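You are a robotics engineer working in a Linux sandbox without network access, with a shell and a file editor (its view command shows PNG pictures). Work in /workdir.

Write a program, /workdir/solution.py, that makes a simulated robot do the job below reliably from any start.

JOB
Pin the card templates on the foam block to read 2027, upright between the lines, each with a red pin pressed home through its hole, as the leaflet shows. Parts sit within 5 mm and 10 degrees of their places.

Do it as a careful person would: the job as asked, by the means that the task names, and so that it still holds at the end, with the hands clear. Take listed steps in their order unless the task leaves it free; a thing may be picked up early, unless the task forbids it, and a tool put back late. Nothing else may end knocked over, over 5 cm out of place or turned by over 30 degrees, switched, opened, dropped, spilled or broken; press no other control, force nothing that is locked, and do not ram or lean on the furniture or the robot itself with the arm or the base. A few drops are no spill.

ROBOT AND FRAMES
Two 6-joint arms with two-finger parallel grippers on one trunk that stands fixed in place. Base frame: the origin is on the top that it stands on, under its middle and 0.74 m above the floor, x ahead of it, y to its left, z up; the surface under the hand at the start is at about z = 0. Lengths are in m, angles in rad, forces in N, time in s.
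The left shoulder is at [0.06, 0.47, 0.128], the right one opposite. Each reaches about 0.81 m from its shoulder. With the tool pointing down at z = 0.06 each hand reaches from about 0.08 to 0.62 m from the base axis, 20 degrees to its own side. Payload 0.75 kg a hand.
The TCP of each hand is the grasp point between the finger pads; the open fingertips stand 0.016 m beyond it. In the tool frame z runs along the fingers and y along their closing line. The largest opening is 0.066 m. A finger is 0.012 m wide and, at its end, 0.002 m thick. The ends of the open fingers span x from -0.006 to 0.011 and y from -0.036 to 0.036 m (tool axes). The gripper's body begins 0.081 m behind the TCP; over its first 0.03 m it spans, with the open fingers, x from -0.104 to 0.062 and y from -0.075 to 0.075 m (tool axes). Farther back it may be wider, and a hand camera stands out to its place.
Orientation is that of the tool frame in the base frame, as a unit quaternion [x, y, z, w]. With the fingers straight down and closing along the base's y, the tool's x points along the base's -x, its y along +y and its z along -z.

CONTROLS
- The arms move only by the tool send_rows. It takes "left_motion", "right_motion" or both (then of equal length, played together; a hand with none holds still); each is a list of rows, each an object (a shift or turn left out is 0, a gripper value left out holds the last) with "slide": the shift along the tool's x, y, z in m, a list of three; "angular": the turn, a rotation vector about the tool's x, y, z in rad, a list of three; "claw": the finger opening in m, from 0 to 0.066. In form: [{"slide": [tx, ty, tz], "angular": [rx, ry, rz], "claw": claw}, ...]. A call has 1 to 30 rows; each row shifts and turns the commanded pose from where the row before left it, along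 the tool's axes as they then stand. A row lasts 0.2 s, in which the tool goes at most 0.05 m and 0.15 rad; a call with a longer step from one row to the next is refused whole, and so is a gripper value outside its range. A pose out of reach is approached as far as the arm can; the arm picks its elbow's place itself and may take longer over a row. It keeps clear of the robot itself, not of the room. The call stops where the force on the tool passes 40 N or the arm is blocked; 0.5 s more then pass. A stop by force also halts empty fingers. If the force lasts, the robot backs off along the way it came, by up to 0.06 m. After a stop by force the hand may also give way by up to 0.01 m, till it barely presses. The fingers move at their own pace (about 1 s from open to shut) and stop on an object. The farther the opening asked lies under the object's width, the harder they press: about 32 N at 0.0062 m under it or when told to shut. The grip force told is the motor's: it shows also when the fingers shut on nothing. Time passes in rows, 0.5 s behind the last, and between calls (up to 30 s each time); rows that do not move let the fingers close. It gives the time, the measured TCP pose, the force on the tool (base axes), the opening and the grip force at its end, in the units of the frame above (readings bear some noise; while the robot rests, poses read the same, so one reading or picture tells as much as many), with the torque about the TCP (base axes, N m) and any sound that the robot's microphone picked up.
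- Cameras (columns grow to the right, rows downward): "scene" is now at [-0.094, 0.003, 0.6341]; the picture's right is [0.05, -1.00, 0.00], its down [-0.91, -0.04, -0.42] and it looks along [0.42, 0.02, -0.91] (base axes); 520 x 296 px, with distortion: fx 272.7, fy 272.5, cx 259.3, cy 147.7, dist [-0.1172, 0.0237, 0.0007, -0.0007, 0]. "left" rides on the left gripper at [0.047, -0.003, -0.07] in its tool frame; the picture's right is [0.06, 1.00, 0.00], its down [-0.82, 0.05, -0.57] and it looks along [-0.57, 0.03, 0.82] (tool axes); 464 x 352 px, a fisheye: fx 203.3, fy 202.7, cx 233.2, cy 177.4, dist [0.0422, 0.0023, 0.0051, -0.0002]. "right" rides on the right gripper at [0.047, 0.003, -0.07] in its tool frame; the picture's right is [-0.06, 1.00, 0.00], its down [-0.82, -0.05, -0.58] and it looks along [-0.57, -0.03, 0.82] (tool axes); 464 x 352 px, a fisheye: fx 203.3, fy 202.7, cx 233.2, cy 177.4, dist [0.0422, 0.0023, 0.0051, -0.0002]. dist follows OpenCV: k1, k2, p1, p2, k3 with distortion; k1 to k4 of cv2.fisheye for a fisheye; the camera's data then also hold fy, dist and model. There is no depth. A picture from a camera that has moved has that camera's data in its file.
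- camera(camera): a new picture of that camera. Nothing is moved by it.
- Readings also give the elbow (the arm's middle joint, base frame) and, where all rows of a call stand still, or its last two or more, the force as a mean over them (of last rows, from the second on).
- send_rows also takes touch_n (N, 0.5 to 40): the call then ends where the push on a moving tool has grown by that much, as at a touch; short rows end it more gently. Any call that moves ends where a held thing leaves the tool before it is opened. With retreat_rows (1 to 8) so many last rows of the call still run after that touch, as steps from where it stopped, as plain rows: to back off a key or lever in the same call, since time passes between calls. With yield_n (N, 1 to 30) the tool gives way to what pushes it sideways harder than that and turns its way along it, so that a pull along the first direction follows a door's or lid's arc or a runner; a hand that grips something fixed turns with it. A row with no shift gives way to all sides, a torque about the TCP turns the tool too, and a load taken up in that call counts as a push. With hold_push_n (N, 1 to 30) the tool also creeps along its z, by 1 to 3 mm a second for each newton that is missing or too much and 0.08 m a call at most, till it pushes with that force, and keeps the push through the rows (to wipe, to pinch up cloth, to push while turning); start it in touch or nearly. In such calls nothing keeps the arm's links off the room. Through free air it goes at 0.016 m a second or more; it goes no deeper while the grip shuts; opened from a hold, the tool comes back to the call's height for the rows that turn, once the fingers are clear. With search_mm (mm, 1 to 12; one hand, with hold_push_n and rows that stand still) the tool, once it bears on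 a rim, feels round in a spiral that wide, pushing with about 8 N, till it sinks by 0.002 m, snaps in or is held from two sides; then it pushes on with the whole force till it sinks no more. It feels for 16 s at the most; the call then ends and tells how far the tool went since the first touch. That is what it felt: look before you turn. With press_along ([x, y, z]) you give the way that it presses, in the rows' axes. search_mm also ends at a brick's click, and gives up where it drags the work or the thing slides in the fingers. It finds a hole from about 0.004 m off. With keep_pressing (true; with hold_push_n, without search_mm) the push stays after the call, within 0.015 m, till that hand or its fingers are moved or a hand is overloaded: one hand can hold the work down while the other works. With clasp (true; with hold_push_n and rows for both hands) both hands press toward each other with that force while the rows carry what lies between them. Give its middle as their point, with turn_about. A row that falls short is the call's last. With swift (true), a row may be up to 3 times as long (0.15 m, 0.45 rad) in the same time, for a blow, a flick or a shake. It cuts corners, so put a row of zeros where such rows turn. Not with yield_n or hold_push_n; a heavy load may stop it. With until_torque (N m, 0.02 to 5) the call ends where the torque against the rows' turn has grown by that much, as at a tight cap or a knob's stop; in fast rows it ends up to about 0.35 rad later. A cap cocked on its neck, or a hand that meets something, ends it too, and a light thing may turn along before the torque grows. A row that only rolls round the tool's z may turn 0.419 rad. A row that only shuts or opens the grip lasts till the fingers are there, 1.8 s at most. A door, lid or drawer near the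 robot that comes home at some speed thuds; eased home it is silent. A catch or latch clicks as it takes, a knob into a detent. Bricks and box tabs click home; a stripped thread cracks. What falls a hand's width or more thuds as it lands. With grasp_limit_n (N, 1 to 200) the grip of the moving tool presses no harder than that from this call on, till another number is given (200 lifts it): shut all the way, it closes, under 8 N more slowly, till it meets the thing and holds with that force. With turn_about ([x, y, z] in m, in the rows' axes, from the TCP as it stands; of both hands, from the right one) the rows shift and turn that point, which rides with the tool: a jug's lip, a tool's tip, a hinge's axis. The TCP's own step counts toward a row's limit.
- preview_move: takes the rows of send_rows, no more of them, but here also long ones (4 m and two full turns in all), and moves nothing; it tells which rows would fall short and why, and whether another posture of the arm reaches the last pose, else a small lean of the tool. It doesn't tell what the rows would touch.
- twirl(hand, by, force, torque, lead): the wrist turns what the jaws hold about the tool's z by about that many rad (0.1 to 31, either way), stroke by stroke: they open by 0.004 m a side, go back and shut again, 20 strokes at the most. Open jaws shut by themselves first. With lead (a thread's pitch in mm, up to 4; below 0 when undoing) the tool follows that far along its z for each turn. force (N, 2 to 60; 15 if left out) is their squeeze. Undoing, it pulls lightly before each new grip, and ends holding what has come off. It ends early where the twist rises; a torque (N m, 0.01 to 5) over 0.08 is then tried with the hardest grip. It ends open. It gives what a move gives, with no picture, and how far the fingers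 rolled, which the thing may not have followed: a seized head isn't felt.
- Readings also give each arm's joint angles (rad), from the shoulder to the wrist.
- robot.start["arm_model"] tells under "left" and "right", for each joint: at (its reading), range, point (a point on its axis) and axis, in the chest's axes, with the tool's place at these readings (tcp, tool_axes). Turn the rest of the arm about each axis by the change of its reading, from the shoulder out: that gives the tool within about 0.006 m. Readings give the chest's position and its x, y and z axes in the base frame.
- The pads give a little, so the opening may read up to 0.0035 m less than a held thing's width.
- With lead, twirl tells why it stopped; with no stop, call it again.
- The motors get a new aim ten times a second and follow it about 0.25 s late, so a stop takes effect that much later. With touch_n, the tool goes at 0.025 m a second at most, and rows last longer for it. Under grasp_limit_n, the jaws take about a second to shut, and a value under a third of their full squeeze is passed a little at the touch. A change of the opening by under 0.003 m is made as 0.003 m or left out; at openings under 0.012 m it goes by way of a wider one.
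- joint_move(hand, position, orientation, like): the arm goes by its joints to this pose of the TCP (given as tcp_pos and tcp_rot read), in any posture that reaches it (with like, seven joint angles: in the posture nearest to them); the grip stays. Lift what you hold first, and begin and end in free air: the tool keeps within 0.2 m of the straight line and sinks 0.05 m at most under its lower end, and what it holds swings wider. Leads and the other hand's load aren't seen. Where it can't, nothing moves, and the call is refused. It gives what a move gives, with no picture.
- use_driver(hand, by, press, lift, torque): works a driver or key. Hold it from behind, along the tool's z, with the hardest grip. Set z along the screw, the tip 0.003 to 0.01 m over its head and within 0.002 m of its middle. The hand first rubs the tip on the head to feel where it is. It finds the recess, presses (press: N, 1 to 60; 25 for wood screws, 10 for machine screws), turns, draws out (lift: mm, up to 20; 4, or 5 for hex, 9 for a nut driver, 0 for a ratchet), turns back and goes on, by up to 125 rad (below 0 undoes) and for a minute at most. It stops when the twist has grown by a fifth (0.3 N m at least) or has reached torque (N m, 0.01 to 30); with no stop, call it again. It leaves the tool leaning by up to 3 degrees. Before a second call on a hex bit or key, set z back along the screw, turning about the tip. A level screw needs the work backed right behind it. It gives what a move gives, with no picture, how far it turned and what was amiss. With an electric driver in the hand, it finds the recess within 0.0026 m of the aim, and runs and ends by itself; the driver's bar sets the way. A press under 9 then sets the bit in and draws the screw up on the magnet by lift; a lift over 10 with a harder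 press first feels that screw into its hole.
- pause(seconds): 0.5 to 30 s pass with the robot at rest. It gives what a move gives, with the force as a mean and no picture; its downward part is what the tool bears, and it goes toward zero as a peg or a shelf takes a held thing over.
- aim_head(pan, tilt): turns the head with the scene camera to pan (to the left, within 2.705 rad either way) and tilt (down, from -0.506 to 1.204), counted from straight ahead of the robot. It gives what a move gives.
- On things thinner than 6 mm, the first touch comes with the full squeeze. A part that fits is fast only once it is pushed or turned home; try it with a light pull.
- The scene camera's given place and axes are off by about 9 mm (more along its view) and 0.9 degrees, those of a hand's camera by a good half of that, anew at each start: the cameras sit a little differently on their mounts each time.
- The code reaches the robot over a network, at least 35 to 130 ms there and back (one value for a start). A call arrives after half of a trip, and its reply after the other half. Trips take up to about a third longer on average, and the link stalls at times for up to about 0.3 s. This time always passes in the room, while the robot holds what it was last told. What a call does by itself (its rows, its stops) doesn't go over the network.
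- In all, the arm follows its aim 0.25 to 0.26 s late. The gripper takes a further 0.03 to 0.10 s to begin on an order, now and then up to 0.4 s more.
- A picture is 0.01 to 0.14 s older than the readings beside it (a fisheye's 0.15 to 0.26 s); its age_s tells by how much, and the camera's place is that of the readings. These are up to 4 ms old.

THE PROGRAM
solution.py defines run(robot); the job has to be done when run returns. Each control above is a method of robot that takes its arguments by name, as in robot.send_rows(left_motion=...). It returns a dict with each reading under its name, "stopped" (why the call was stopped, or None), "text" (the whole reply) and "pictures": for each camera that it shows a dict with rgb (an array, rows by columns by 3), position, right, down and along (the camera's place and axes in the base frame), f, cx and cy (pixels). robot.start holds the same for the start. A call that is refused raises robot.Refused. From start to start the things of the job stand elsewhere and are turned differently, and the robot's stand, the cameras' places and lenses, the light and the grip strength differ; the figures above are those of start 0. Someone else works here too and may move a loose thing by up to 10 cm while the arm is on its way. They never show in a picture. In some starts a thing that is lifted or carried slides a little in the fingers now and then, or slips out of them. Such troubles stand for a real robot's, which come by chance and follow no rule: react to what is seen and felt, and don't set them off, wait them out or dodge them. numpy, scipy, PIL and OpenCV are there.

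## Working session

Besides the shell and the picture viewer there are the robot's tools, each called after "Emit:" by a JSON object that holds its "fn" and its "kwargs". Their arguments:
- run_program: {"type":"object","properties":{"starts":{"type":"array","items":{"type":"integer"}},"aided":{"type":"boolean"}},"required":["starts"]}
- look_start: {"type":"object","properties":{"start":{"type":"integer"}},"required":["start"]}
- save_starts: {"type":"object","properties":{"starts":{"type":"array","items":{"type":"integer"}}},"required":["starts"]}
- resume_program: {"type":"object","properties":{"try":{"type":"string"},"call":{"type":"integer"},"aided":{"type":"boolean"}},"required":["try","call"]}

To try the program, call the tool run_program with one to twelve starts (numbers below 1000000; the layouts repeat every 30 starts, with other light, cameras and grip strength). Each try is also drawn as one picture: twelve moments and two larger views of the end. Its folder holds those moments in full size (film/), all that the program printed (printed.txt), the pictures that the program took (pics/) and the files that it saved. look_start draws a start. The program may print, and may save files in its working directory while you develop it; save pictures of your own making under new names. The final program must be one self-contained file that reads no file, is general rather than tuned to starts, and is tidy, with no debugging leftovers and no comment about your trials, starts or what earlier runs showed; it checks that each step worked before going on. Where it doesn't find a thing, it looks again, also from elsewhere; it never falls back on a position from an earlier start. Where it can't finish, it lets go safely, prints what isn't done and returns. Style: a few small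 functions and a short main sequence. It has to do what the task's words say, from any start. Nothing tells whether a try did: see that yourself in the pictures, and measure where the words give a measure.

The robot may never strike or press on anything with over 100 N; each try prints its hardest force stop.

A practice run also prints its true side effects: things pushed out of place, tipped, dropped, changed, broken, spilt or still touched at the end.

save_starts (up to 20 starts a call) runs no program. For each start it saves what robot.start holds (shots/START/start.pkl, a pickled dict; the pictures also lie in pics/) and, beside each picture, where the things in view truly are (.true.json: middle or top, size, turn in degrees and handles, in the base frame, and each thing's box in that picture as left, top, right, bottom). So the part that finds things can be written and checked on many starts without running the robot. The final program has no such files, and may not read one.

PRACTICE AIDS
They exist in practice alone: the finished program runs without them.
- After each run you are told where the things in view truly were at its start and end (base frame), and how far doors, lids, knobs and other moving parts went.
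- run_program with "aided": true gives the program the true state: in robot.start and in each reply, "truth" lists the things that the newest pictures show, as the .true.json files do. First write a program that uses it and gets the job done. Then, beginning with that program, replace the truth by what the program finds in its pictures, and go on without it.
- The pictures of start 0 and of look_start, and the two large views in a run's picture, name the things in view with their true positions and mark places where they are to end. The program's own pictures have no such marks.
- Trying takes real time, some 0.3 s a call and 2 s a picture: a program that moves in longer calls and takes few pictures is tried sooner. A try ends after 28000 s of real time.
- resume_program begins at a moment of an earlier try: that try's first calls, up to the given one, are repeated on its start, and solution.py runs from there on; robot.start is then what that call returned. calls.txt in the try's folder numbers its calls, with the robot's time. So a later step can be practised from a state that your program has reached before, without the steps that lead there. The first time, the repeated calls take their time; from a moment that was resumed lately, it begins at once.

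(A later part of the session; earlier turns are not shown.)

View /workdir/v/a.png

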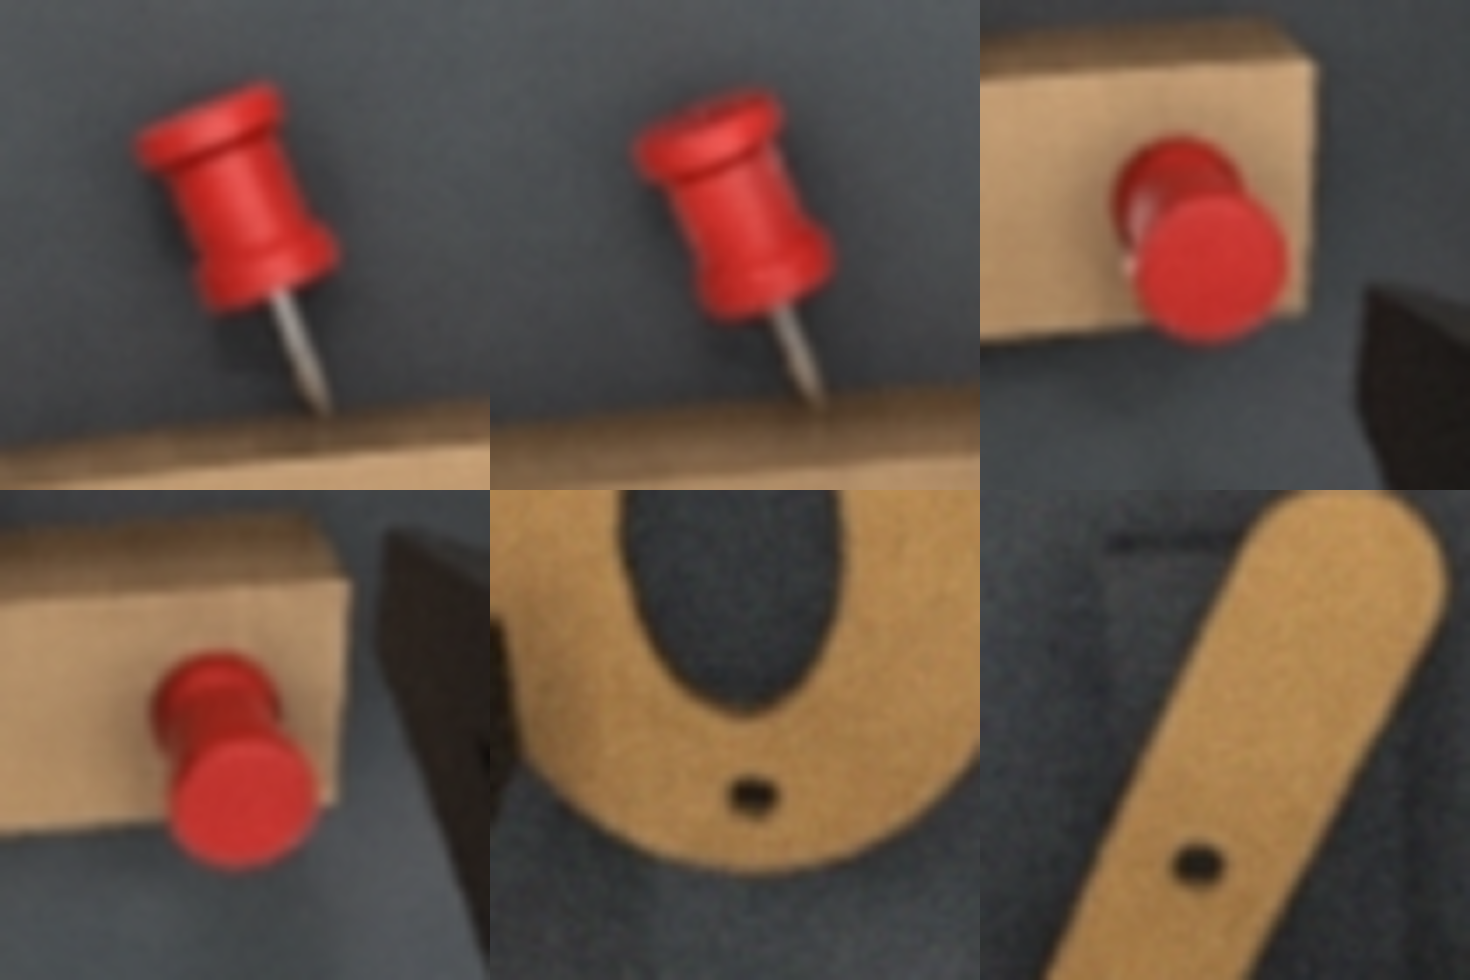

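```bash
mkdir -p /workdir/src; cd /workdir/src; cat > p1_geom.py <<'E'
"""Pin the card digits 2027 on the ruled foam block.

The left hand lays each card over its hole, the right hand presses a pin
through it. Things are measured by fitting their outlines to the pictures; the
same fits tell how far each arm truly is from its readings.

Lengths are in mm. A pose is a 4x4 matrix; a twist is a turn (rad) and a shift.
"""
import cv2
import numpy as np
from scipy.linalg import block_diag
from scipy.ndimage import map_coordinates
from scipy.spatial.transform import Rotation

DEG = np.pi / 180
UP = np.array([0.0, 0.0, 1.0])


class Trouble(Exception):
    """A step that did not work."""


# ---------------------------------------------------------------- poses

def frame(position=(0, 0, 0), turn=(0, 0, 0)):
    pose = np.eye(4)
    pose[:3, :3] = cv2.Rodrigues(np.array(turn, float))[0]
    pose[:3, 3] = position
    return pose


def yawed(position, yaw):
    return frame(position, UP * yaw)


def placed(pose, points):
    return np.asarray(points, float) @ pose[:3, :3].T + pose[:3, 3]


def inverse(pose):
    return np.linalg.inv(pose)


def shifted(pose, shift):
    return frame(shift) @ pose


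def twisted(pose, twist):
    """The pose turned about its own origin and shifted, both in base axes."""
    return frame(pose[:3, 3] + twist[3:], twist[:3]) @ frame(-pose[:3, 3]) @ pose


def twist_between(start, end):
    turn = Rotation.from_matrix(end[:3, :3] @ start[:3, :3].T).as_rotvec()
    return np.r_[turn, end[:3, 3] - start[:3, 3]]


def yaw_of(pose):
    return np.arctan2(pose[1, 0], pose[0, 0])


def tilt_of(pose):
    return np.arccos(np.clip(pose[2, 2], -1, 1))


def unit(vectors):
    return vectors / (np.linalg.norm(vectors, axis=-1, keepdims=True) + 1e-12)


def spread(tilt, yaw, side, height):
    """How unsure a pose is, in degrees and mm."""
    return np.array([tilt * DEG, tilt * DEG, yaw * DEG, side, side, height])

E
cat > p2_shapes.py <<'E'

# ---------------------------------------------------------------- the kit

BOARD_Z, REST_Z, HOLDER_Z, FOAM_Z = 11.0, 18.0, 26.0, 53.0
CARD_THICKNESS, STROKE = 2.0, 7.0
NEEDLE, PIN_LENGTH, PIN_RADIUS = 13.0, 32.0, 6.5


def line_points(start, end, count):
    """Points along a straight edge, each with the edge's direction."""
    start, end = np.array(start, float), np.array(end, float)
    points = start + np.linspace(0.08, 0.92, count)[:, None] * (end - start)
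    return np.c_[points, np.tile(unit(end - start), (count, 1))]


def ring_points(centre, radius, count):
    angle = np.arange(count) * 2 * np.pi / count
    out = np.c_[np.cos(angle), np.sin(angle), 0 * angle]
    return np.c_[centre + radius * out, np.cross(UP, out)]


def outward(edges, eye):
    """Normals of edges that run anticlockwise round a thing, square to the sight lines."""
    return unit(np.cross(edges[:, :3] - eye, edges[:, 3:]))


class Foam:
    """The block, from the middle of its top: x up the digits, y to the left."""
    HALF = np.array([42.0, 132.0])
    HOLES = np.array([[-6, 94.5, 0], [22, 31.5, 0], [-6, -31.5, 0], [0, -99.5, 0]])
    SLOTS = np.array([[0, 94.5, 0], [0, 31.5, 0], [0, -31.5, 0], [0, -94.5, 0]])

    def __init__(self):
        x, y = self.HALF
        corners = [(x, -y, 0), (x, y, 0), (-x, y, 0), (-x, -y, 0), (x, -y, 0)]
        self.rim = np.vstack([line_points(a, b, count) for a, b, count
                              in zip(corners, corners[1:], (60, 24, 60, 24))])
        self.lines = np.vstack([line_points((x, -145, 0), (x, 145, 0), 70) for x in (-30, 30)])
        self.rings = np.vstack([ring_points(hole, 4.05, 16) for hole in self.HOLES])

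    @staticmethod
    def colour(rgb):
        return rgb.min(axis=2)

    def outline(self, eye, reach):
        marks = [self.lines] * (reach <= 5) + [self.rings] * (reach <= 2 and eye[2] < 160)
        edges = np.vstack([self.rim] + marks)
        return edges[:, :3], outward(edges, eye), np.arange(len(edges)) >= len(self.rim)


class Card:
    """A digit, from the middle of its underside: a round-ended stroke along a path."""

    def __init__(self, name, path, hole):
        self.name, self.path, self.hole = name, np.array(path, float), np.array(hole, float)
        grid = np.stack(np.meshgrid(np.arange(-32, 32), np.arange(-26, 26)), -1).reshape(-1, 2) + 0.01
        away = self.from_path(grid)
        near = np.abs(np.linalg.norm(away, axis=1) - STROKE) < 0.4
        normals = unit(away[near])
        points = grid[near] - away[near] + STROKE * normals
        free = np.linalg.norm(self.from_path(points + 2 * normals), axis=1) > STROKE + 1.7
        self.points, self.normals = (np.c_[a[free], np.zeros(free.sum())] for a in (points, normals))

    def from_path(self, points):
        """The vector to each point from the nearest point of the stroke's middle line."""
        start, step = self.path[:-1], np.diff(self.path, axis=0)
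        away = points[:, None] - start
        away -= np.clip((away * step).sum(2) / (step * step).sum(1), 0, 1)[..., None] * step
        return away[np.arange(len(points)), np.linalg.norm(away, axis=2).argmin(1)]

    @staticmethod
    def colour(rgb):
        return rgb[..., 0] - rgb[..., 2]

    def outline(self, eye, reach):
        wall_shows = ((eye - self.points) * self.normals).sum(1) > 0
        points = self.points + np.where(wall_shows, 0.65, 1.0)[:, None] * CARD_THICKNESS * UP
        edges = np.c_[points, np.cross(UP, self.normals)]
        return points, outward(edges, eye), np.zeros(len(points), bool)


class Pin:
    """A push pin, from its point, z toward the head."""
    PROFILE = np.array([[13.0, 5.9], [15.0, 5.9], [17.0, 4.6], [28.4, 4.6], [28.5, 6.4], [32.0, 6.4]])

    def covers(self, eye, points):
        """Whether the sight lines through these points meet the head."""
        rays = points[:, None] + unit(points - eye)[:, None] * np.arange(-24, 24.1, 0.3)[:, None]
        radius = np.interp(rays[..., 2], *self.PROFILE.T, left=-1, right=-1)
        return (np.hypot(rays[..., 0], rays[..., 1]) < radius).any(1)

    @staticmethod
    def colour(rgb):
        return rgb[..., 0] - 1.3 * rgb[..., 1]

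    def outline(self, eye, reach):
        edges = [ring_points(UP * height, radius, 40) for height, radius in self.PROFILE[[0, 1, 4, 5]]]
        for (low, radius), (high, _) in self.PROFILE[[[0, 1], [2, 3], [4, 5]]]:
            swing = np.arccos(min(radius / (np.hypot(*eye[:2]) + 1e-9), 1))
            for angle in np.arctan2(eye[1], eye[0]) + np.array([swing, -swing]):
                foot = radius * np.array([np.cos(angle), np.sin(angle), 0])
                edges.append(line_points(foot + UP * low, foot + UP * high, int(high - low)))
        edges = np.vstack(edges)
        points, normals = edges[:, :3], outward(edges, eye)
        ahead, behind = (self.covers(eye, points + step * normals) for step in (0.35, -0.35))
        normals[ahead] *= -1
        keep = (ahead != behind) & ~self.covers(eye, points + 1.2 * normals)
        return points[keep], normals[keep], np.zeros(keep.sum(), bool)


class Fingers:
    """The fingertips' edges in the tool frame, as the hand's camera sees them."""
    CORNERS = np.array([[12.2, 7.7, 0.4], [8.84, 0.53, 16.8], [-0.87, 0, 15.6], [-7.6, 1.74, -4.25]])

    def __init__(self, opening):
        sides = [(self.CORNERS + [0, opening / 2, 0]) * [1, side, 1] for side in (1, -1)]
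        self.edges = np.vstack([line_points(a, b, count) for c in (sides[0], sides[1][::-1])
                                for a, b, count in zip(c, c[1:], (14, 8, 14))])

    @staticmethod
    def colour(rgb):
        return -np.minimum(rgb.max(axis=2), 150)

    def outline(self, eye, reach):
        return self.edges[:, :3], outward(self.edges, eye), np.zeros(len(self.edges), bool)


ROUND = np.linspace(0, 2 * np.pi, 41)
TWO = Card("2", [(13, 15), (19.4, 10.7), (21.8, 7.1), (22.6, -0.4), (20.8, -9.4), (17.5, -13.6),
                 (12.5, -15), (7.1, -13.4), (-22, 16), (-22, -16)], (-6, 0, 0))
NOUGHT = Card("0", np.c_[22 * np.cos(ROUND), 15.4 * np.sin(ROUND)], (22, 0, 0))
SEVEN = Card("7", [(22, 16), (22, -16), (-22, 6)], (0, -5, 0))
DIGITS = [TWO, NOUGHT, TWO, SEVEN]
FOAM, PIN = Foam(), Pin()

E
cat > p3_view.py <<'E'

# ---------------------------------------------------------------- pictures

def sample(image, pixels):
    return map_coordinates(image, [pixels[..., 1], pixels[..., 0]], order=1, mode="nearest")


def picture_pose(picture):
    axes = np.array([picture["right"], picture["down"], picture["along"]], float).T
    return frame(1000 * np.array(picture["position"]), Rotation.from_matrix(axes).as_rotvec())


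class Head:
    """The scene camera: its given pose, and what is known of the error in that."""

    def __init__(self, picture):
        self.given = picture_pose(picture)
        self.error, self.cov = np.zeros(6), np.diag(spread(1, 1, 9, 15) ** 2)

    def camera(self, error):
        return twisted(self.given, error), np.eye(6)


class View:
    """A picture, with the head or arm that carries its camera."""

    def __init__(self, picture, owner):
        self.lens, self.owner, self.rgb = picture, owner, picture["rgb"].astype("float32")

    def pixels(self, points, camera=None):
        camera = self.owner.camera(self.owner.error)[0] if camera is None else camera
        x, y, z = np.moveaxis(placed(inverse(camera), points), -1, 0)
        k, radius = self.lens["dist"], np.hypot(x, y) + 1e-9
        if self.lens["model"] == "fisheye":
            angle = np.arctan2(radius, z)
            scale = angle * np.polyval([*k[::-1], 1], angle ** 2) / radius
            u, v = x * scale, y * scale
        else:
            x, y = x / z, y / z
            r2 = np.minimum(x * x + y * y, 2)
            scale = np.polyval([k[4], k[1], k[0], 1], r2)
            u = x * scale + 2 * k[2] * x * y + k[3] * (r2 + 2 * x * x)
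            v = y * scale + 2 * k[3] * x * y + k[2] * (r2 + 2 * y * y)
        return np.stack([self.lens["f"] * u + self.lens["cx"], self.lens["fy"] * v + self.lens["cy"]], -1)

    def within(self, pixels, margin=4):
        return ((pixels > margin) & (pixels < np.array(self.rgb.shape[1::-1]) - 1 - margin)).all(-1)

    def from_above(self, image, centre, half, step=1.0):
        """The image redrawn on the level plane through centre, with each cell's place."""
        x, y = np.meshgrid(*(np.arange(-h, h + 0.1, step) for h in half), indexing="ij")
        places = centre + np.stack([x, y, 0 * x], -1)
        return sample(image, self.pixels(places)), places

    def trace(self, shape, pose, camera, reach):
        """The shape's outline as it would show: points, normals, pixels, pixels per mm outward."""
        points, normals, is_line = shape.outline(placed(inverse(pose), camera[:3, 3]), reach)
        points, normals = placed(pose, points), normals @ pose[:3, :3].T
        pixels = self.pixels(points, camera)
        return points, normals, is_line, pixels, 10 * (self.pixels(points + 0.1 * normals, camera) - pixels)

    def find_edges(self, image, pixels, across, is_line, reach):
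        """How far outward of each pixel the edge or dark line lies, and whether there is one."""
        steps = np.arange(-reach - 2.5, reach + 2.6, 0.5)
        cut = sample(image, pixels[:, None] + steps[:, None] * unit(across)[:, None])
        edge = (cut[:, 1:-7] + cut[:, 2:-6] + cut[:, 3:-5] - cut[:, 5:-3] - cut[:, 6:-2] - cut[:, 7:-1]) / 3
        sides = cut[:, :-8], cut[:, 8:]
        line = (sides[0] + sides[1]) / 2 - cut[:, 4:-4]
        steps, response = steps[4:-4], np.where(is_line[:, None], line, edge)
        rows = np.arange(len(pixels))
        best = (response * (1 - 0.3 * (steps / reach) ** 2))[:, 1:-1].argmax(1) + 1
        a, b, c = (response[rows, best + i] for i in (-1, 0, 1))
        offset = steps[best] + 0.5 * np.clip((c - a) / np.maximum(2 * (2 * b - a - c), 1e-6), -1, 1)
        seen = self.within(pixels)
        strong = np.percentile(b[seen & ~is_line], 85) if (seen & ~is_line).any() else 0
        even = np.abs(sides[0] - sides[1])[rows, best] < 0.8 * b
        return offset, seen & np.where(is_line, even & (b > 8), b > max(0.3 * strong, 12))

    def fit(self, shape, guess, doubt, reaches=(6, 4, 2.5, 1.5, 1.5), least=0.35, held=False):
        """Fit a shape's outline and return its pose, or None if too little of it is there.

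        The camera's error is refined in the same go, unless the thing moves with the camera.
        """
        owner, image = self.owner, shape.colour(self.rgb)
        count = len(owner.error)
        prior = np.linalg.inv(block_diag(np.diag(doubt ** 2), owner.cov, [[0.2 ** 2]]))
        change = np.zeros(7 + count)
        for reach in reaches:
            pose = twisted(guess, change[:6])
            camera, basis = owner.camera(owner.error + change[6:-1])
            points, normals, is_line, pixels, across = self.trace(shape, pose, camera, reach)
            if self.within(pixels).sum() < 12:
                return None
            offset, found = self.find_edges(image, pixels, across, is_line, reach)
            by_pose, by_camera = (np.c_[np.cross(points - origin[:3, 3], normals), normals]
                                  * np.linalg.norm(across, axis=1)[:, None] for origin in (pose, camera))
            slope = np.c_[by_pose, -by_camera @ basis * (not held), ~is_line]
            wanted = offset + slope[:, :-1] @ change[:-1]
            for scale in np.linspace(0.6, 0.2, 5) * reach:
                weight = found / (1 + ((wanted - slope @ change) / scale) ** 2) / (0.35 * reach) ** 2
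                information = prior + slope.T @ (slope * weight[:, None])
                change = np.linalg.solve(information, slope.T @ (weight * wanted))
        self.match = (found & (np.abs(wanted - slope @ change) < 0.7)).sum() / self.within(pixels).sum()
        if self.match < least or change @ prior @ change > 60:
            return None
        owner.error = owner.error + change[6:-1]
        owner.cov = np.linalg.inv(information)[6:-1, 6:-1]
        return twisted(guess, change[:6])

    def slide(self, shape, guess, shifts, probe=2.5):
        """The guess, shifted to where the shape's outline has the most contrast."""
        camera, image = self.owner.camera(self.owner.error)[0], shape.colour(self.rgb)
        points, _, _, _, across = self.trace(shape, guess, camera, np.inf)
        pixels, step = self.pixels(points + shifts[:, None], camera), probe * unit(across)
        contrast = sample(image, pixels - step) - sample(image, pixels + step)
        return shifted(guess, shifts[np.clip(contrast, -50, 50).mean(1).argmax()])


def lattice(half, step):
    axes = [np.arange(-h, h + 0.01, s) for h, s in zip(half, step)]
    return np.stack(np.meshgrid(*axes), -1).reshape(-1, 3)

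E
cat > p4_arm.py <<'E'

# ---------------------------------------------------------------- the arms

JOINTS = [0, 1, 3, 4, 5, 6]
DEAD_BAND = np.array([5.5, 12, 9.5, 7, 5.5, 6.5]) / 1000
JOINT_ERROR = np.array([1.2, 1.5, 1.5, 2.5, 2.5, 2.5]) * DEG


class Arm:
    """One arm: its kinematics, its friction, and the error in its readings."""

    def __init__(self, robot, side):
        self.robot, self.side, self.reply = robot, side, robot.start
        self.sign = 1 if side == "left" else -1
        model, chest = robot.start["arm_model"][side], np.array(robot.start["chest position"])
        self.zero, self.limits = np.array(model["at"])[JOINTS], np.array(model["range"])[JOINTS]
        self.pivots = 1000 * (np.array(model["point"])[JOINTS] + chest)
        self.axes = unit(np.array(model["axis"])[JOINTS])
        self.tool = frame(1000 * (model["tcp"] + chest),
                          Rotation.from_matrix(np.transpose(model["tool_axes"])).as_rotvec())
        self.joints = self.solve(self.read_pose(), self.zero)
        self.aim, self.lead = self.joints.copy(), np.zeros(6)
        self.mount = inverse(self.read_pose()) @ picture_pose(robot.start["pictures"][side])
        self.error, self.cov = np.zeros(9), np.diag(np.r_[JOINT_ERROR, 12, 12, 4] ** 2)
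        self.looked_from = self.joints

    def read(self, name):
        return np.array(self.reply[f"{self.side}_{name}"])

    def read_pose(self):
        return frame(1000 * self.read("tcp_pos"), Rotation.from_quat(self.read("tcp_rot")).as_rotvec())

    @property
    def opening(self):
        return 1000 * float(self.read("opening"))

    def forward(self, joints, end=np.eye(4)):
        """The pose of something fixed to the tool, and its twist for each joint's turn."""
        chain, axes, pivots = np.eye(4), [], []
        for axis, pivot, angle in zip(self.axes, self.pivots, joints - self.zero):
            axes.append(chain[:3, :3] @ axis)
            pivots.append(placed(chain, pivot))
            chain = chain @ frame(pivot, axis * angle) @ frame(-pivot)
        pose = chain @ self.tool @ end
        return pose, np.c_[axes, np.cross(axes, pose[:3, 3] - pivots)].T

    def solve(self, goal, joints):
        scale = np.r_[200, 200, 200, 1, 1, 1]
        for _ in range(40):
            pose, slope = self.forward(joints)
            miss, slope = twist_between(pose, goal) * scale, slope * scale[:, None]
            if np.abs(miss).max() < 0.005:
                return joints
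            step = np.linalg.solve(slope.T @ slope + np.eye(6), slope.T @ miss)
            joints = joints + step / max(1, 2 * np.abs(step).max())
        raise Trouble(f"the {self.side} hand cannot reach there")

    def joints_for(self, goal):
        """The readings at which the tool truly has this pose, with the elbow up."""
        wrist = placed(goal, [0, 0, -200]) - self.pivots[1]
        waist = np.arctan2(-wrist[1], wrist[0])
        roll = waist + np.arctan2(-goal[0, 1], goal[1, 1])
        seed = np.array([self.axes[0, 2] ** 2 * waist * self.sign, 0.3, 1.1, 0, 1.7, roll])
        return self.solve(shifted(goal, -self.error[6:]), seed) - self.error[:6]

    def camera(self, error):
        pose, slope = self.forward(self.joints + error[:6], self.mount)
        return shifted(pose, error[6:]), np.c_[slope, np.eye(6)[:, 3:]]

    @property
    def pose(self):
        return shifted(self.forward(self.joints + self.error[:6])[0], self.error[6:])

    def look(self):
        moved = np.abs(self.joints - self.looked_from)
        drift = 0.002 + 0.02 * np.minimum(moved + 0.3 * moved.max(), 0.8)
        self.cov, self.looked_from = self.cov + np.diag(np.r_[drift, 0, 0, 0] ** 2), self.joints
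        return View(self.robot.camera(camera=self.side)["pictures"][self.side], self)

    def send(self, aims, claw=None, **options):
        """Play the rows that lead through these joint aims; tell why it stopped, if it did."""
        poses = [self.forward(aim)[0] for aim in [self.aim, *aims]]
        rows = []
        for before, after in zip(poses, poses[1:]):
            step = twist_between(np.eye(4), inverse(before) @ after)
            rows.append({"slide": (step[3:] / 1000).tolist(), "angular": step[:3].tolist()})
        if claw is not None:
            rows[0]["claw"] = claw / 1000
        before = self.joints
        for first in range(0, len(rows), 30):
            self.reply = self.robot.send_rows(**{f"{self.side}_motion": rows[first:first + 30]}, **options)
            if self.reply["stopped"]:
                break
        self.joints, self.aim = self.solve(self.read_pose(), before), aims[-1]
        if self.reply["stopped"] or np.abs(self.aim - self.joints).max() > 0.12:
            self.aim = self.joints + self.lead
        return self.reply["stopped"]

    def drive(self, target, speed=30, claw=None, still=2, **options):
        """Go to these joint readings, leading each moving joint by its friction."""
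        start, way = self.joints, target - self.joints
        moving = np.abs(way) > 0.0012
        span = twist_between(self.forward(start)[0], self.forward(target)[0])
        count = int(max(np.linalg.norm(span[3:]) / speed, np.linalg.norm(way) * 280 / speed)) + 1
        edge = start + self.lead + np.sign(way) * DEAD_BAND
        aims = [np.where(moving, edge + way * (i + 1) / count, self.aim) for i in range(count)]
        stopped = self.send(aims + aims[-1:] * still, claw, **options)
        went, lag = self.joints - start, self.aim - self.joints
        fresh = np.where(np.abs(went) > 0.003, lag - np.sign(went) * DEAD_BAND,
                         np.clip(self.lead, lag - DEAD_BAND, lag + DEAD_BAND))
        if not stopped:
            self.lead += np.where(np.abs(went) > 0.003, np.clip(0.5 + 5 * np.abs(way).max(), 0, 1), 1) * (fresh - self.lead)
        return stopped

    def move(self, goal, speed=30, claw=None, **options):
        return self.drive(self.joints_for(goal), speed, claw, **options)

    def settle(self, goal, point=(0, 0, 15), within=0.6, tries=6):
        """Correct the pose until this point of the tool is that near its place."""
        for _ in range(tries):
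            pose, slope = self.forward(self.joints + self.error[:6], frame(point))
            miss = twist_between(shifted(pose, self.error[6:]), goal @ frame(point))
            if np.linalg.norm(miss[:3]) > 0.8 * DEG or np.linalg.norm(miss[3:]) > 6:
                self.move(goal, speed=10, still=1)
            elif np.linalg.norm(miss[3:] * [1, 1, 0.7]) > within:
                self.drive(self.joints + np.r_[np.linalg.solve(slope[3:, :3], miss[3:]), 0, 0, 0], still=1)
            else:
                return

    def grip(self, opening, force=200):
        self.send([self.aim] * 2, opening, grasp_limit_n=force)

E
python3 - <<'E'
import pickle,numpy as np
s=pickle.load(open('/workdir/shots/0/start.pkl','rb'))
print(s['arm_model']['right'])
p=s['pictures']['left']; print({k:v for k,v in p.items() if k!='rgb'})
p=s['pictures']['scene']; print({k:v for k,v in p.items() if k!='rgb'})
E
```

```text
{'at': [0.92782, 0.40282, 0.0, 0.98786, 0.00122, 1.77308, 0.91822], 'range': [[-3.05433, 3.05433], [-1.81514, 1.22173], [0.0, 0.0], [0.03491, 3.10669], [-3.05433, 3.05433], [-1.8326, 2.19911], [-3.05433, 3.05433]], 'point': [[0.06, -0.47, -0.048], [0.06, -0.47, 0.0], [0.06, -0.47, 0.0], [0.1634, -0.332, 0.2527], [0.2813, -0.1746, 0.2885], [0.3403, -0.0958, 0.3065], [0.3388, -0.0976, 0.2017]], 'axis': [[0.0, 0.0, 1.0], [-0.8003, 0.5995, 0.0], [0.0, 0.0, 0.0], [-0.8003, 0.5995, 0.0], [0.5898, 0.7874, 0.1792], [-0.8005, 0.5994, 0.0011], [-0.0141, -0.0169, -0.9998]], 'slides': [False, False, False, False, False, False, False], 'tcp': [0.3376, -0.0992, 0.1068], 'tool_axes': [[-0.9999, -0.009, 0.0135], [-0.0092, 0.9998, -0.0168], [-0.0133, -0.0169, -0.9998]]}
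{'position': array([0.2882, 0.1107, 0.3057]), 'right': array([-0.0554,  0.9983,  0.0172]), 'down': array([0.8248, 0.0361, 0.5642]), 'along': array([ 0.5627,  0.0455, -0.8254]), 'f': 203.3, 'cx': 233.2, 'cy': 177.4, 'fy': 202.7, 'dist': array([ 0.0422,  0.0023,  0.0051, -0.0002]), 'model': 'fisheye', 'age_s': 0.185}
{'position': array([-0.094 ,  0.003 ,  0.6341]), 'right': array([ 0.0466, -0.9989,  0.    ]), 'down': array([-0.9059, -0.0422, -0.4213]), 'along': array([ 0.4208,  0.0196, -0.9069]), 'f': 272.7, 'cx': 259.3, 'cy': 147.7, 'fy': 272.5, 'dist': array([-0.1172,  0.0237,  0.0007, -0.0007,  0.    ]), 'model': 'radial', 'age_s': 0.048}
```

```bash
cd /workdir/src; python3 - <<'E'
s=open('p4_arm.py').read()
old=s[s.index("        waist = np.arctan2(-wrist[1]"):s.index("        return self.solve(shifted(goal")]
s=s.replace(old,'''        waist = np.arctan2(-self.sign * wrist[1], wrist[0])
        roll = waist + self.sign * np.arctan2(-goal[0, 1], goal[1, 1])
        seed = np.array([waist, 0.3, 1.1, 0, 1.7, (roll + np.pi) % (2 * np.pi) - np.pi])
''')
s=s.replace('''    def camera(self, error):
        pose, slope = self.forward(self.joints + error''','''    def room(self, goal):
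        """How many mm the wrist is then from the limits of its reach; below 0 if beyond them."""
        try:
            joints = self.joints_for(goal)
        except Trouble:
            return -100
        wrist = placed(self.forward(joints)[0], [0, 0, -200]) - self.pivots[1]
        stops = np.minimum(joints - self.limits[:, 0], self.limits[:, 1] - joints).min()
        return min(600 - np.linalg.norm(wrist), (WAIST_LIMIT - joints[0]) * np.hypot(*wrist[:2]), 200 * stops)

    def camera(self, error):
        pose, slope = self.forward(self.joints + error''')
s=s.replace('''JOINT_ERROR =''','''WAIST_LIMIT = 76.5 * DEG
JOINT_ERROR =''')
open('p4_arm.py','w').write(s)
s=open('p2_shapes.py').read()
s=s.replace('''    @staticmethod
    def colour(rgb):
        return rgb.min(axis=2)
''','''    def beyond(self, points):
        return (np.abs(points) - self.HALF).max(1)

    @staticmethod
    def colour(rgb):
        return rgb.min(axis=2)
''').replace('''    HALF = np.array([42.0, 132.0])
''','''    HALF, TOP, RADIUS, GRAIN = np.array([42.0, 132.0]), 0.0, 160, 3.0
''').replace('''along a path."""
''','''along a path."""
    TOP, RADIUS, GRAIN = CARD_THICKNESS, 40, 1.0
''').replace('''    @staticmethod
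    def colour(rgb):
        return rgb[..., 0] - rgb[..., 2]
''','''    def beyond(self, points):
        return np.linalg.norm(self.from_path(points), axis=1) - STROKE

    @staticmethod
    def colour(rgb):
        return rgb[..., 0] - rgb[..., 2]
''')
open('p2_shapes.py','w').write(s)
E
cat > p5_find.py <<'E'

# ---------------------------------------------------------------- finding things

def likely_poses(view, shape, centre, half, yaws, least=0.55):
    """Where a flat shape may lie, level with centre and near it: (likeness, pose), best first."""
    step, radius = shape.GRAIN, shape.RADIUS // shape.GRAIN * shape.GRAIN
    image, places = view.from_above(shape.colour(view.rgb), centre + UP * shape.TOP, np.add(half, radius), step)
    cells = int(radius / step)
    grid = np.stack(np.mgrid[-cells:cells + 1, -cells:cells + 1], -1) * step
    beyond = shape.beyond(grid.reshape(-1, 2)).reshape(grid.shape[:2]).astype("float32") / step
    scores = []
    for yaw in yaws:
        turn = cv2.getRotationMatrix2D((cells, cells), yaw / DEG, 1)
        turned = cv2.warpAffine(beyond, turn, beyond.shape, borderValue=99)
        scores.append(cv2.matchTemplate(image, np.clip(0.5 - turned / 2, 0, 1), cv2.TM_CCOEFF_NORMED,
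                                        mask=(turned < 6).astype("float32")))
    scores = np.nan_to_num(scores, posinf=0)
    best = scores.max(0)
    peaks = np.argwhere((best == cv2.dilate(best, np.ones((25, 25)))) & (best > least))
    found = [(best[i, j], yawed(places[i + cells, j + cells] - UP * shape.TOP, yaws[scores[:, i, j].argmax()]))
             for i, j in peaks]
    return sorted(found, key=lambda item: -item[0])


def find_foam(view):
    for _, guess in likely_poses(view, FOAM, np.array([200, 0, FOAM_Z]), (150, 220), np.arange(-45, 46, 5) * DEG):
        pose = view.fit(FOAM, guess, spread(0.01, 3, 10, 0.01), (4, 2.5, 1.5, 1.5), least=0.5)
        if pose is not None:
            return pose


def red_spots(view, centre, half):
    """The places, level with centre, of red patches of about a pin's size."""
    image, places = view.from_above(view.rgb[..., 0] - 1.7 * view.rgb[..., 1], centre, half)
    count, labels, stats, middles = cv2.connectedComponentsWithStats((image > 20).astype("uint8"))
    return [places[labels == i].mean(0) for i in range(1, count) if 40 < stats[i, cv2.CC_STAT_AREA] < 900]

E
cat > /workdir/dev/hook.py <<'E'

# ---- dev hooks
import pickle, time, copy, os
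np.set_printoptions(precision=1, suppress=True, linewidth=200)
LOG=[]
def show(p):
    if p is None: return 'None'
    e=Rotation.from_matrix(p[:3,:3]).as_euler('xyz',degrees=True)
    return '(%.1f %.1f %.1f | %.1f %.1f %.1f)'%(*p[:3,3],*e)
def sname(s): return getattr(s,'name',type(s).__name__)
def overlay(view,shape,pose,col):
    if not hasattr(view,'im'): view.im=cv2.resize(view.lens['rgb'][...,::-1],None,fx=2,fy=2,interpolation=cv2.INTER_CUBIC)
    px=view.trace(shape,pose,view.owner.camera(view.owner.error)[0],1.5)[3]
    for u in np.round((px+0.5)*2-0.5).astype(int):
        if 0<=u[0]<view.im.shape[1] and 0<=u[1]<view.im.shape[0]: view.im[u[1],u[0]]=col
_vinit=View.__init__
def vinit(s,p,o):
    _vinit(s,p,o); s.n=len(LOG); st={k:copy.deepcopy(v) for k,v in o.__dict__.items() if k!='robot' and k!='reply'}
    LOG.append(dict(pic=p,state=st,fits=[],truth=TRUTH[0],reply={k:v for k,v in getattr(o,'reply',{}).items() if k not in('pictures','truth','arm_model')}))
View.__init__=vinit
_fit=View.fit
def fit(s,shape,guess,doubt,*a,**k):
    s.match=0; before=s.owner.camera(s.owner.error)[0]; r=_fit(s,shape,guess,doubt,*a,**k)
    LOG[s.n]['fits'].append((sname(shape),guess,doubt,a,k,r))
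    d=twist_between(before,s.owner.camera(s.owner.error)[0])
    if VERB[0] or r is not None: print('  v%d %s m=%.2f %s cam %s %s'%(s.n,sname(shape),s.match,show(r) if r is not None else 'NONE '+show(guess),d[:3]/DEG,d[3:]))
    overlay(s,shape,guess if r is None else r,(255,0,255) if r is None else (0,255,0)); cv2.imwrite('v%03d.jpg'%s.n,s.im,[1,92])
    return r
View.fit=fit
TRUTH=[None]; VERB=[1]
class Spy:
    def __init__(s,robot): s.r=robot; s.start=robot.start; s.Refused=robot.Refused; TRUTH[0]=robot.start.get('truth'); s.n=0
    def __getattr__(s,name):
        def call(**k):
            r=getattr(s.r,name)(**k); s.n+=1
            if name=='camera': TRUTH[0]=r.get('truth')
            t=r['text'].split('clock')[0].strip()
            if r.get('stopped') or (t and name=='send_rows'): print('  #%d'%s.n,r.get('stopped'),'|',t[:300])
            return r
        return call
def truth(*names):
    for t in TRUTH[0] or []:
        if any(n in t['name'] for n in names): print('     true',t['name'],np.array(t['centre'])*1000,t['yaw'],t['tilt'])
_settle=Arm.settle
def settle(s,goal,point=(0,0,15),*a,**k):
    n=s.robot.n; _settle(s,goal,point,*a,**k); m=twist_between(goal@frame(point),s.pose@frame(point))
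    print('  settle',s.robot.n-n,'calls',m[3:],m[:3]/DEG,'lead',s.lead*1000,'#%d'%s.robot.n)
Arm.settle=settle
_run=run
def run(robot):
    t=time.process_time()
    try: _run(Spy(robot))
    finally:
        pickle.dump(LOG,open('log.pkl','wb')); print('cpu',round(time.process_time()-t),'views',len(LOG))
E
cat > /workdir/mk.sh <<'E'
#!/bin/bash
# usage: mk.sh task_file [nohook]
cd /workdir
cat src/p1_geom.py src/p2_shapes.py src/p3_view.py src/p4_arm.py src/p5_find.py > dev/lib.py
if [ "$1" = final ]; then cat dev/lib.py src/p6*.py src/p7*.py src/p8*.py > solution.py; else cat dev/lib.py "$@" dev/hook.py > solution.py; fi
python3 -m py_compile solution.py
E
chmod +x /workdir/mk.sh; cd /workdir; ./mk.sh /dev/null 2>&1 | tail -1
cat > dev/t1.py <<'E'
import sys,os,pickle,json,time; sys.path.insert(0,'/workdir/dev')
from lib import *
np.set_printoptions(precision=1,suppress=True,linewidth=200)
for i in list(range(0,69,3)):
    s=pickle.load(open(f'shots/{i}/start.pkl','rb')); T=json.load(open(f'shots/{i}/pics/000_scene.true.json'))['things']
    p=s['pictures']['scene']; v=View(p,Head(p)); t=time.time(); f=find_foam(v)
    tf=[np.array(x['centre'])*1000 for x in T if 'foam' in x['name']][0]
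    if f is None: print(i,'none'); continue
    o=f[:3,3]-tf; o[2]=0; out=f'{i} {o[:2]} {yaw_of(f)/DEG:.1f} m{v.match:.2f}'
    c=placed(f,[50,0,0]); c[2]=REST_Z
    for sh in (TWO,NOUGHT,SEVEN):
        out+=' | '+sh.name+':'+' '.join(f'{sc:.2f}{placed(inverse(f),P[:3,3])[:2].round().astype(int)}{yaw_of(P)/DEG:.0f}' for sc,P in likely_poses(v,sh,c,(130,320),np.arange(-180,180,12)*DEG,0.7)[:3])
    c[2]=38
    print(out,[tuple(placed(inverse(f),P)[:2].round().astype(int).tolist()) for P in red_spots(v,c,(130,330))],round(time.time()-t,1))
E
python3 dev/t1.py
```

```text
Traceback (most recent call last):
  File "/workdir/dev/t1.py", line 6, in <module>
    p=s['pictures']['scene']; v=View(p,Head(p)); t=time.time(); f=find_foam(v)
                                                                  ~~~~~~~~~^^^
  File "/workdir/dev/lib.py", line 507, in find_foam
    pose = view.fit(FOAM, guess, spread(0.01, 3, 10, 0.01), (4, 2.5, 1.5, 1.5), least=0.5)
  File "/workdir/dev/lib.py", line 306, in fit
    points, normals, is_line, pixels, across = self.trace(shape, pose, camera, reach)
                                               ~~~~~~~~~~^^^^^^^^^^^^^^^^^^^^^^^^^^^^
  File "/workdir/dev/lib.py", line 272, in trace
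    points, normals, is_line = shape.outline(placed(inverse(pose), camera[:3, 3]), reach)
                               ~~~~~~~~~~~~~^^^^^^^^^^^^^^^^^^^^^^^^^^^^^^^^^^^^^^^^^^^^^
  File "/workdir/dev/lib.py", line 122, in outline
    marks = [self.lines] * (reach <= 5) + [self.rings] * (reach <= 2 and eye[2] < 160)
                                          ~~~~~~~~~~~~~^~~~~~~~~~~~~~~~~~~~~~~~~~~~~~~
TypeError: can't multiply sequence by non-int of type 'numpy.bool'
```

```bash
cd /workdir; python3 - <<'E'
s=open('src/p2_shapes.py').read()
s=s.replace('''        marks = [self.lines] * (reach <= 5) + [self.rings] * (reach <= 2 and eye[2] < 160)
        edges = np.vstack([self.rim] + marks)
''','''        close = reach <= 2 and eye[2] < 160
        edges = np.vstack([self.rim, self.lines, self.rings][:3 if close else 2 if reach <= 5 else 1])
''')
open('src/p2_shapes.py','w').write(s)
E
./mk.sh /dev/null; python3 dev/t1.py
```

```text
0 [11.3  5.2] -0.3 m0.78 | 2:0.93[ 11 256]0 0.92[114 181]0 | 0:0.94[ 10 181]-180 | 7:0.92[115 256]0 0.72[  8 259]-12 0.71[112 183]-12 [(-21, -206), (22, -268), (22, -240), (22, -185)] 2.2
3 [13.7  6.5] 0.7 m0.82 | 2:0.91[ 11 257]0 0.90[117 183]0 | 0:0.93[ 11 181]-180 | 7:0.90[117 259]0 0.71[114 186]-12 0.71[  8 261]-12 [(23, -269), (23, -241), (23, -213), (23, -185)] 2.2
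6 [4.7 8.5] 0.6 m0.67 | 2:0.91[ 11 256]0 0.91[114 181]0 | 0:0.94[ 10 181]-180 | 7:0.91[114 257]0 0.72[  8 259]-12 0.72[111 183]-12 [(22, -269), (22, -242), (22, -214), (22, -186)] 2.1
9 [ 6.9 -0.7] -0.1 m0.76 | 2:0.90[ 10 256]0 0.89[114 180]0 | 0:0.93[ 10 181]-180 | 7:0.89[113 255]0 0.73[  7 259]-12 [(22, -270), (22, -242), (22, -214), (22, -186)] 2.1
12 [-1.8 -2. ] 0.1 m0.84 | 2:0.90[ 10 256]0 0.90[113 181]0 | 0:0.92[  9 180]-180 | 7:0.90[114 256]0 0.72[  8 258]-12 0.71[110 184]-12 [(22, -268), (23, -241), (22, -213), (22, -185)] 2.1
15 [3.9 2.7] -0.3 m0.80 | 2:0.89[ 10 257]0 0.87[114 181]0 | 0:0.92[ 10 181]-180 | 7:0.87[114 257]0 0.71[  7 260]-12 0.70[111 184]-12 [(23, -268), (22, -240), (22, -213), (23, -185)] 2.1
18 [ 0.5 -7.9] -0.1 m0.85 | 2:0.90[ 10 255]0 0.89[114 180]0 | 0:0.93[ 10 180]-180 | 7:0.90[112 255]0 0.71[  7 258]-12 0.71[111 182]-12 [(23, -270), (23, -242), (23, -214), (23, -186)] 2.1
21 [3.  3.1] -0.4 m0.75 | 2:0.91[  9 256]0 0.89[113 180]0 | 0:0.93[ 10 181]-180 | 7:0.90[112 255]0 0.72[  7 259]-12 0.71[110 183]-12 [(22, -268), (23, -240), (23, -212), (23, -184)] 2.2
24 [10.8  9.6] 0.1 m0.93 | 2:0.88[ 10 257]0 0.87[113 182]0 | 0:0.92[ 10 181]-180 | 7:0.88[113 257]0 0.71[110 184]-12 0.71[  7 259]-12 [(22, -184), (22, -267), (22, -240), (22, -212)] 2.1
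27 [11.  -4.2] -0.1 m0.90 | 2:0.92[ 11 257]0 0.90[115 181]0 | 0:0.93[ 10 181]-180 | 7:0.91[115 257]0 0.72[112 184]-12 0.72[  8 259]-12 [(22, -268), (22, -241), (22, -213), (22, -185)] 2.1
30 [0.6 2.2] 0.2 m0.78 | 2:0.93[ 11 257]0 0.92[115 181]0 | 0:0.94[ 11 181]-180 | 7:0.92[114 257]0 0.71[  8 259]-12 0.71[112 184]-12 [(-21, -207), (22, -269), (22, -241), (22, -185)] 2.1
33 [  4.6 -10.1] -0.2 m0.87 | 2:0.92[ 10 256]0 0.91[114 181]0 | 0:0.93[ 11 181]-180 | 7:0.92[114 256]0 0.72[  7 259]-12 0.71[112 183]-12 [(22, -268), (22, -212), (23, -241), (23, -185)] 2.0
36 [ 6.2 -2.1] -0.3 m0.77 | 2:0.89[  9 258]0 0.87[114 182]0 | 0:0.92[ 10 182]-180 | 7:0.88[114 257]0 0.72[111 184]-12 0.71[  6 260]-12 [(22, -269), (22, -241), (23, -214), (22, -185)] 2.1
39 [1.7 3.2] -0.7 m0.84 | 2:0.92[ 10 258]0 0.91[114 182]0 | 0:0.94[ 10 182]-180 | 7:0.91[114 258]0 0.71[111 185]-12 0.71[  7 260]-12 [(22, -269), (22, -241), (22, -213), (22, -185)] 2.1
42 [ 4.1 19.3] 0.6 m0.83 | 2:0.92[ 11 256]0 0.91[114 181]0 | 0:0.93[ 10 180]-180 | 7:0.91[114 256]0 0.72[  8 259]-12 0.71[111 183]-12 [(21, -212), (22, -185), (22, -268), (22, -240)] 2.1
45 [ 8.8 -5.8] 0.6 m0.77 | 2:0.88[ 10 255]0 0.86[113 180]0 | 0:0.92[ 10 180]-180 | 7:0.88[113 255]0 0.72[110 182]-12 0.71[  7 257]-12 [(22, -241), (22, -213), (22, -185), (22, -269)] 2.1
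48 [13.1 13.7] 0.1 m0.78 | 2:0.91[ 10 258]0 0.90[113 182]0 | 0:0.93[  9 182]-180 | 7:0.90[114 259]0 0.71[  8 261]-12 0.71[111 185]-12 [(22, -213), (22, -268), (22, -241), (22, -185)] 2.2
51 [12.7 -6.6] -0.8 m0.82 | 2:0.90[ 11 255]0 0.89[115 181]0 | 0:0.93[ 10 180]-180 | 7:0.89[114 257]0 0.72[111 184]-12 0.71[  8 258]-12 [(22, -268), (22, -240), (22, -212), (23, -185)] 2.2
54 [-0.6 -6.3] -0.3 m0.81 | 2:0.92[ 10 258]0 0.91[114 181]0 | 0:0.93[ 10 182]-180 | 7:0.91[114 257]0 0.72[  8 260]-12 0.71[111 184]-12 [(22, -270), (22, -242), (22, -214), (23, -186)] 2.1
57 [-3.1  7.6] 0.6 m0.86 | 2:0.90[ 10 255]0 0.89[113 179]0 | 0:0.93[ 10 180]-180 | 7:0.90[112 254]0 0.72[  7 257]-12 0.71[110 182]-12 [(22, -185), (22, -269), (22, -241), (22, -214)] 2.0
60 [14.1  9.7] -0.2 m0.88 | 2:0.94[ 10 258]0 0.92[114 182]0 | 0:0.95[ 10 182]-180 | 7:0.93[114 258]0 0.72[111 185]-12 0.72[  7 261]-12 [(-21, -207), (22, -268), (22, -240), (23, -185)] 2.0
63 [-4.9 -1.7] 0.1 m0.73 | 2:0.91[ 10 255]0 0.89[112 180]0 | 0:0.93[  9 180]-180 | 7:0.90[113 255]0 0.72[  7 258]-12 0.71[109 183]-12 [(22, -268), (22, -240), (22, -212), (22, -185)] 2.0
66 [-7.1 -4.8] 0.5 m0.84 | 2:0.91[ 10 257]0 0.90[114 181]0 | 0:0.93[ 10 181]-180 | 7:0.91[113 257]0 0.71[  7 260]-12 0.71[111 184]-12 [(21, -269), (22, -241), (22, -213), (22, -185)] 2.0
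```

```bash
cd /workdir; cat > dev/x0.py <<'E'

FINGERTIP = np.array([8.8, 0, 16.5])
def tool_at(tip, heading, lean, roll=0):
    """The tool with its fingertips' low corner at tip, leaning toward heading, camera underneath."""
    return (yawed(tip, heading * DEG) @ frame(turn=(roll * DEG, 0, 0)) @ frame(turn=(0, lean * DEG, 0))
            @ frame(turn=(np.pi, 0, 0)) @ frame(-FINGERTIP))

def park(arm):
    arm.move(tool_at((250, 340 * arm.sign, 170), 0, 0), speed=40, claw=66)

def calibrate(arm, views):
    view = views[-1]
    brightest = View(dict(view.lens, rgb=np.max([v.lens['rgb'] for v in views], axis=0)), arm)
    shape = Fingers(arm.opening)
    shifts = lattice((12, 12, 24), (1.2, 1.2, 2)) @ arm.camera(arm.error)[0][:3, :3].T
    seen = brightest.fit(shape, brightest.slide(shape, arm.pose, shifts), spread(0.3, 0.3, 5, 5), (3, 2, 1.5, 1.5), 0.6, held=True)
    old = arm.mount
    arm.mount = inverse(seen) @ arm.pose @ arm.mount
    print('mount', twist_between(old, arm.mount)[3:], twist_between(old, arm.mount)[:3] / DEG)

def orient(arm, foam):
    arm.move(foam @ tool_at((50, 90 * arm.sign, 70), 0, 10), speed=40)
    view = arm.look()
    calibrate(arm, [View(arm.robot.start['pictures'][arm.side], arm), view])
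    guess = view.slide(FOAM, foam, lattice((45, 45, 30), (3, 3, 10)), 5)
    arm.error[6:] -= 0 
    view.fit(FOAM, foam, spread(.001, .001, .01, .01), (30, 25, 16, 10, 5, 3, 2, 1.5))
    print('err', arm.error[:6] / DEG, arm.error[6:])

def begin(robot):
    left, right = Arm(robot, 'left'), Arm(robot, 'right')
    for arm in (left, right):
        arm.move(shifted(arm.pose, (-80, 230 * arm.sign, 0)), speed=40); park(arm)
    robot.aim_head(pan=0, tilt=1.05)
    p = robot.camera(camera='scene')['pictures']['scene']; scene = View(p, Head(p))
    foam = find_foam(scene); truth('foam')
    return left, right, scene, foam
FIXED = spread(.001, .001, .01, .01)
E
cat > dev/x1.py <<'E'
GR = {'2': ((12.7, 0), 0, 44), '0': ((0, 0), 0, 44.8), '7': ((22, 13), 90, 14)}
def run(robot):
    left, right, scene, foam = begin(robot); arm = left
    c = placed(foam, [50, 200, 0]); c[2] = REST_Z
    found = {s.name: [p for _, p in likely_poses(scene, s, c, (130, 120), np.arange(-84, 85, 12) * DEG, 0.8)] for s in (TWO, NOUGHT, SEVEN)}
    orient(arm, foam)
    for k, card in enumerate(DIGITS):
        pose = found[card.name].pop(0); (gx, gy), heading, width = GR[card.name]
        lean, roll, force = [(15, 0, 4), (18, 0, 8), (22, 0, 25), (30, 6, 8)][k]
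        out = yawed((gx, gy, 0), heading * DEG)
        grip = out @ tool_at((2, 0, -3 if k < 3 else -1.5), 0, lean, roll)
        slot = foam @ frame(FOAM.SLOTS[k])
        print('CARD', card.name, 'room', arm.room(pose @ grip), arm.room(slot @ grip))
        arm.move(shifted(pose @ grip, UP * 85), speed=40, claw=width + 14)
        for h, doubt in ((40, spread(.1, 5, 6, .1)), (10, spread(.1, 1, 1, .1)), (0, spread(.1, 1, 1, .1))):
            arm.move(shifted(pose @ grip, UP * h), speed=20 if h else 5)
            if h < 20: arm.settle(shifted(pose @ grip, UP * h), within=0.8)
            pose = arm.look().fit(card, pose, doubt, (10, 6, 4, 2.5, 1.5, 1.5))
        print(' miss', twist_between(pose @ grip, arm.pose)[3:])
        arm.settle(pose @ grip, within=1)
        held = inverse(arm.pose) @ pose
        arm.grip(0, force); print(' grip', arm.opening, arm.read('grasp_force'))
        arm.move(shifted(arm.pose, UP * 15), speed=8)
        seen = arm.look().fit(card, arm.pose @ held, spread(3, 3, 2, 1), held=True); print(' grip', arm.opening, arm.read('grasp_force')); truth('card')
        if seen is None: break
        print(' inhand shift', show(inverse(held) @ inverse(arm.pose) @ seen)); held = inverse(arm.pose) @ seen
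        arm.move(shifted(arm.pose, UP * 60), speed=25)
        arm.move(shifted(slot @ inverse(held), UP * 45), speed=30)
        for h in (20, 8):
            arm.move(shifted(slot @ inverse(held), UP * h), speed=10)
            view = arm.look(); view.fit(FOAM, foam, FIXED, (10, 6, 4, 2.5, 2, 1.5), 0.2)
            seen = view.fit(card, arm.pose @ held, spread(2, 2, 1, 1), held=True)
            print(' inhand shift', show(inverse(held) @ inverse(arm.pose) @ seen)); held = inverse(arm.pose) @ seen
        goal = slot @ inverse(held); goal = shifted(goal, UP * (FOAM_Z + 0.7 + (abs(roll) > 0) - placed(goal, FINGERTIP)[2]))
        arm.settle(goal); print(' card at', show(inverse(slot) @ arm.pose @ held))
        arm.grip(width + 6)
        arm.move(shifted(arm.pose, UP * 25), speed=8)
        view = arm.look(); view.fit(FOAM, foam, FIXED, (6, 4, 2.5, 2, 1.5), 0.2)
        seen = view.fit(card, slot, spread(.1, 4, 3, .1)); print(' RESULT', show(inverse(slot) @ seen)); truth('card')
        arm.move(shifted(arm.pose, UP * 25))
    park(arm)
E
./mk.sh dev/x0.py dev/x1.py
```

```text
(no output)
```

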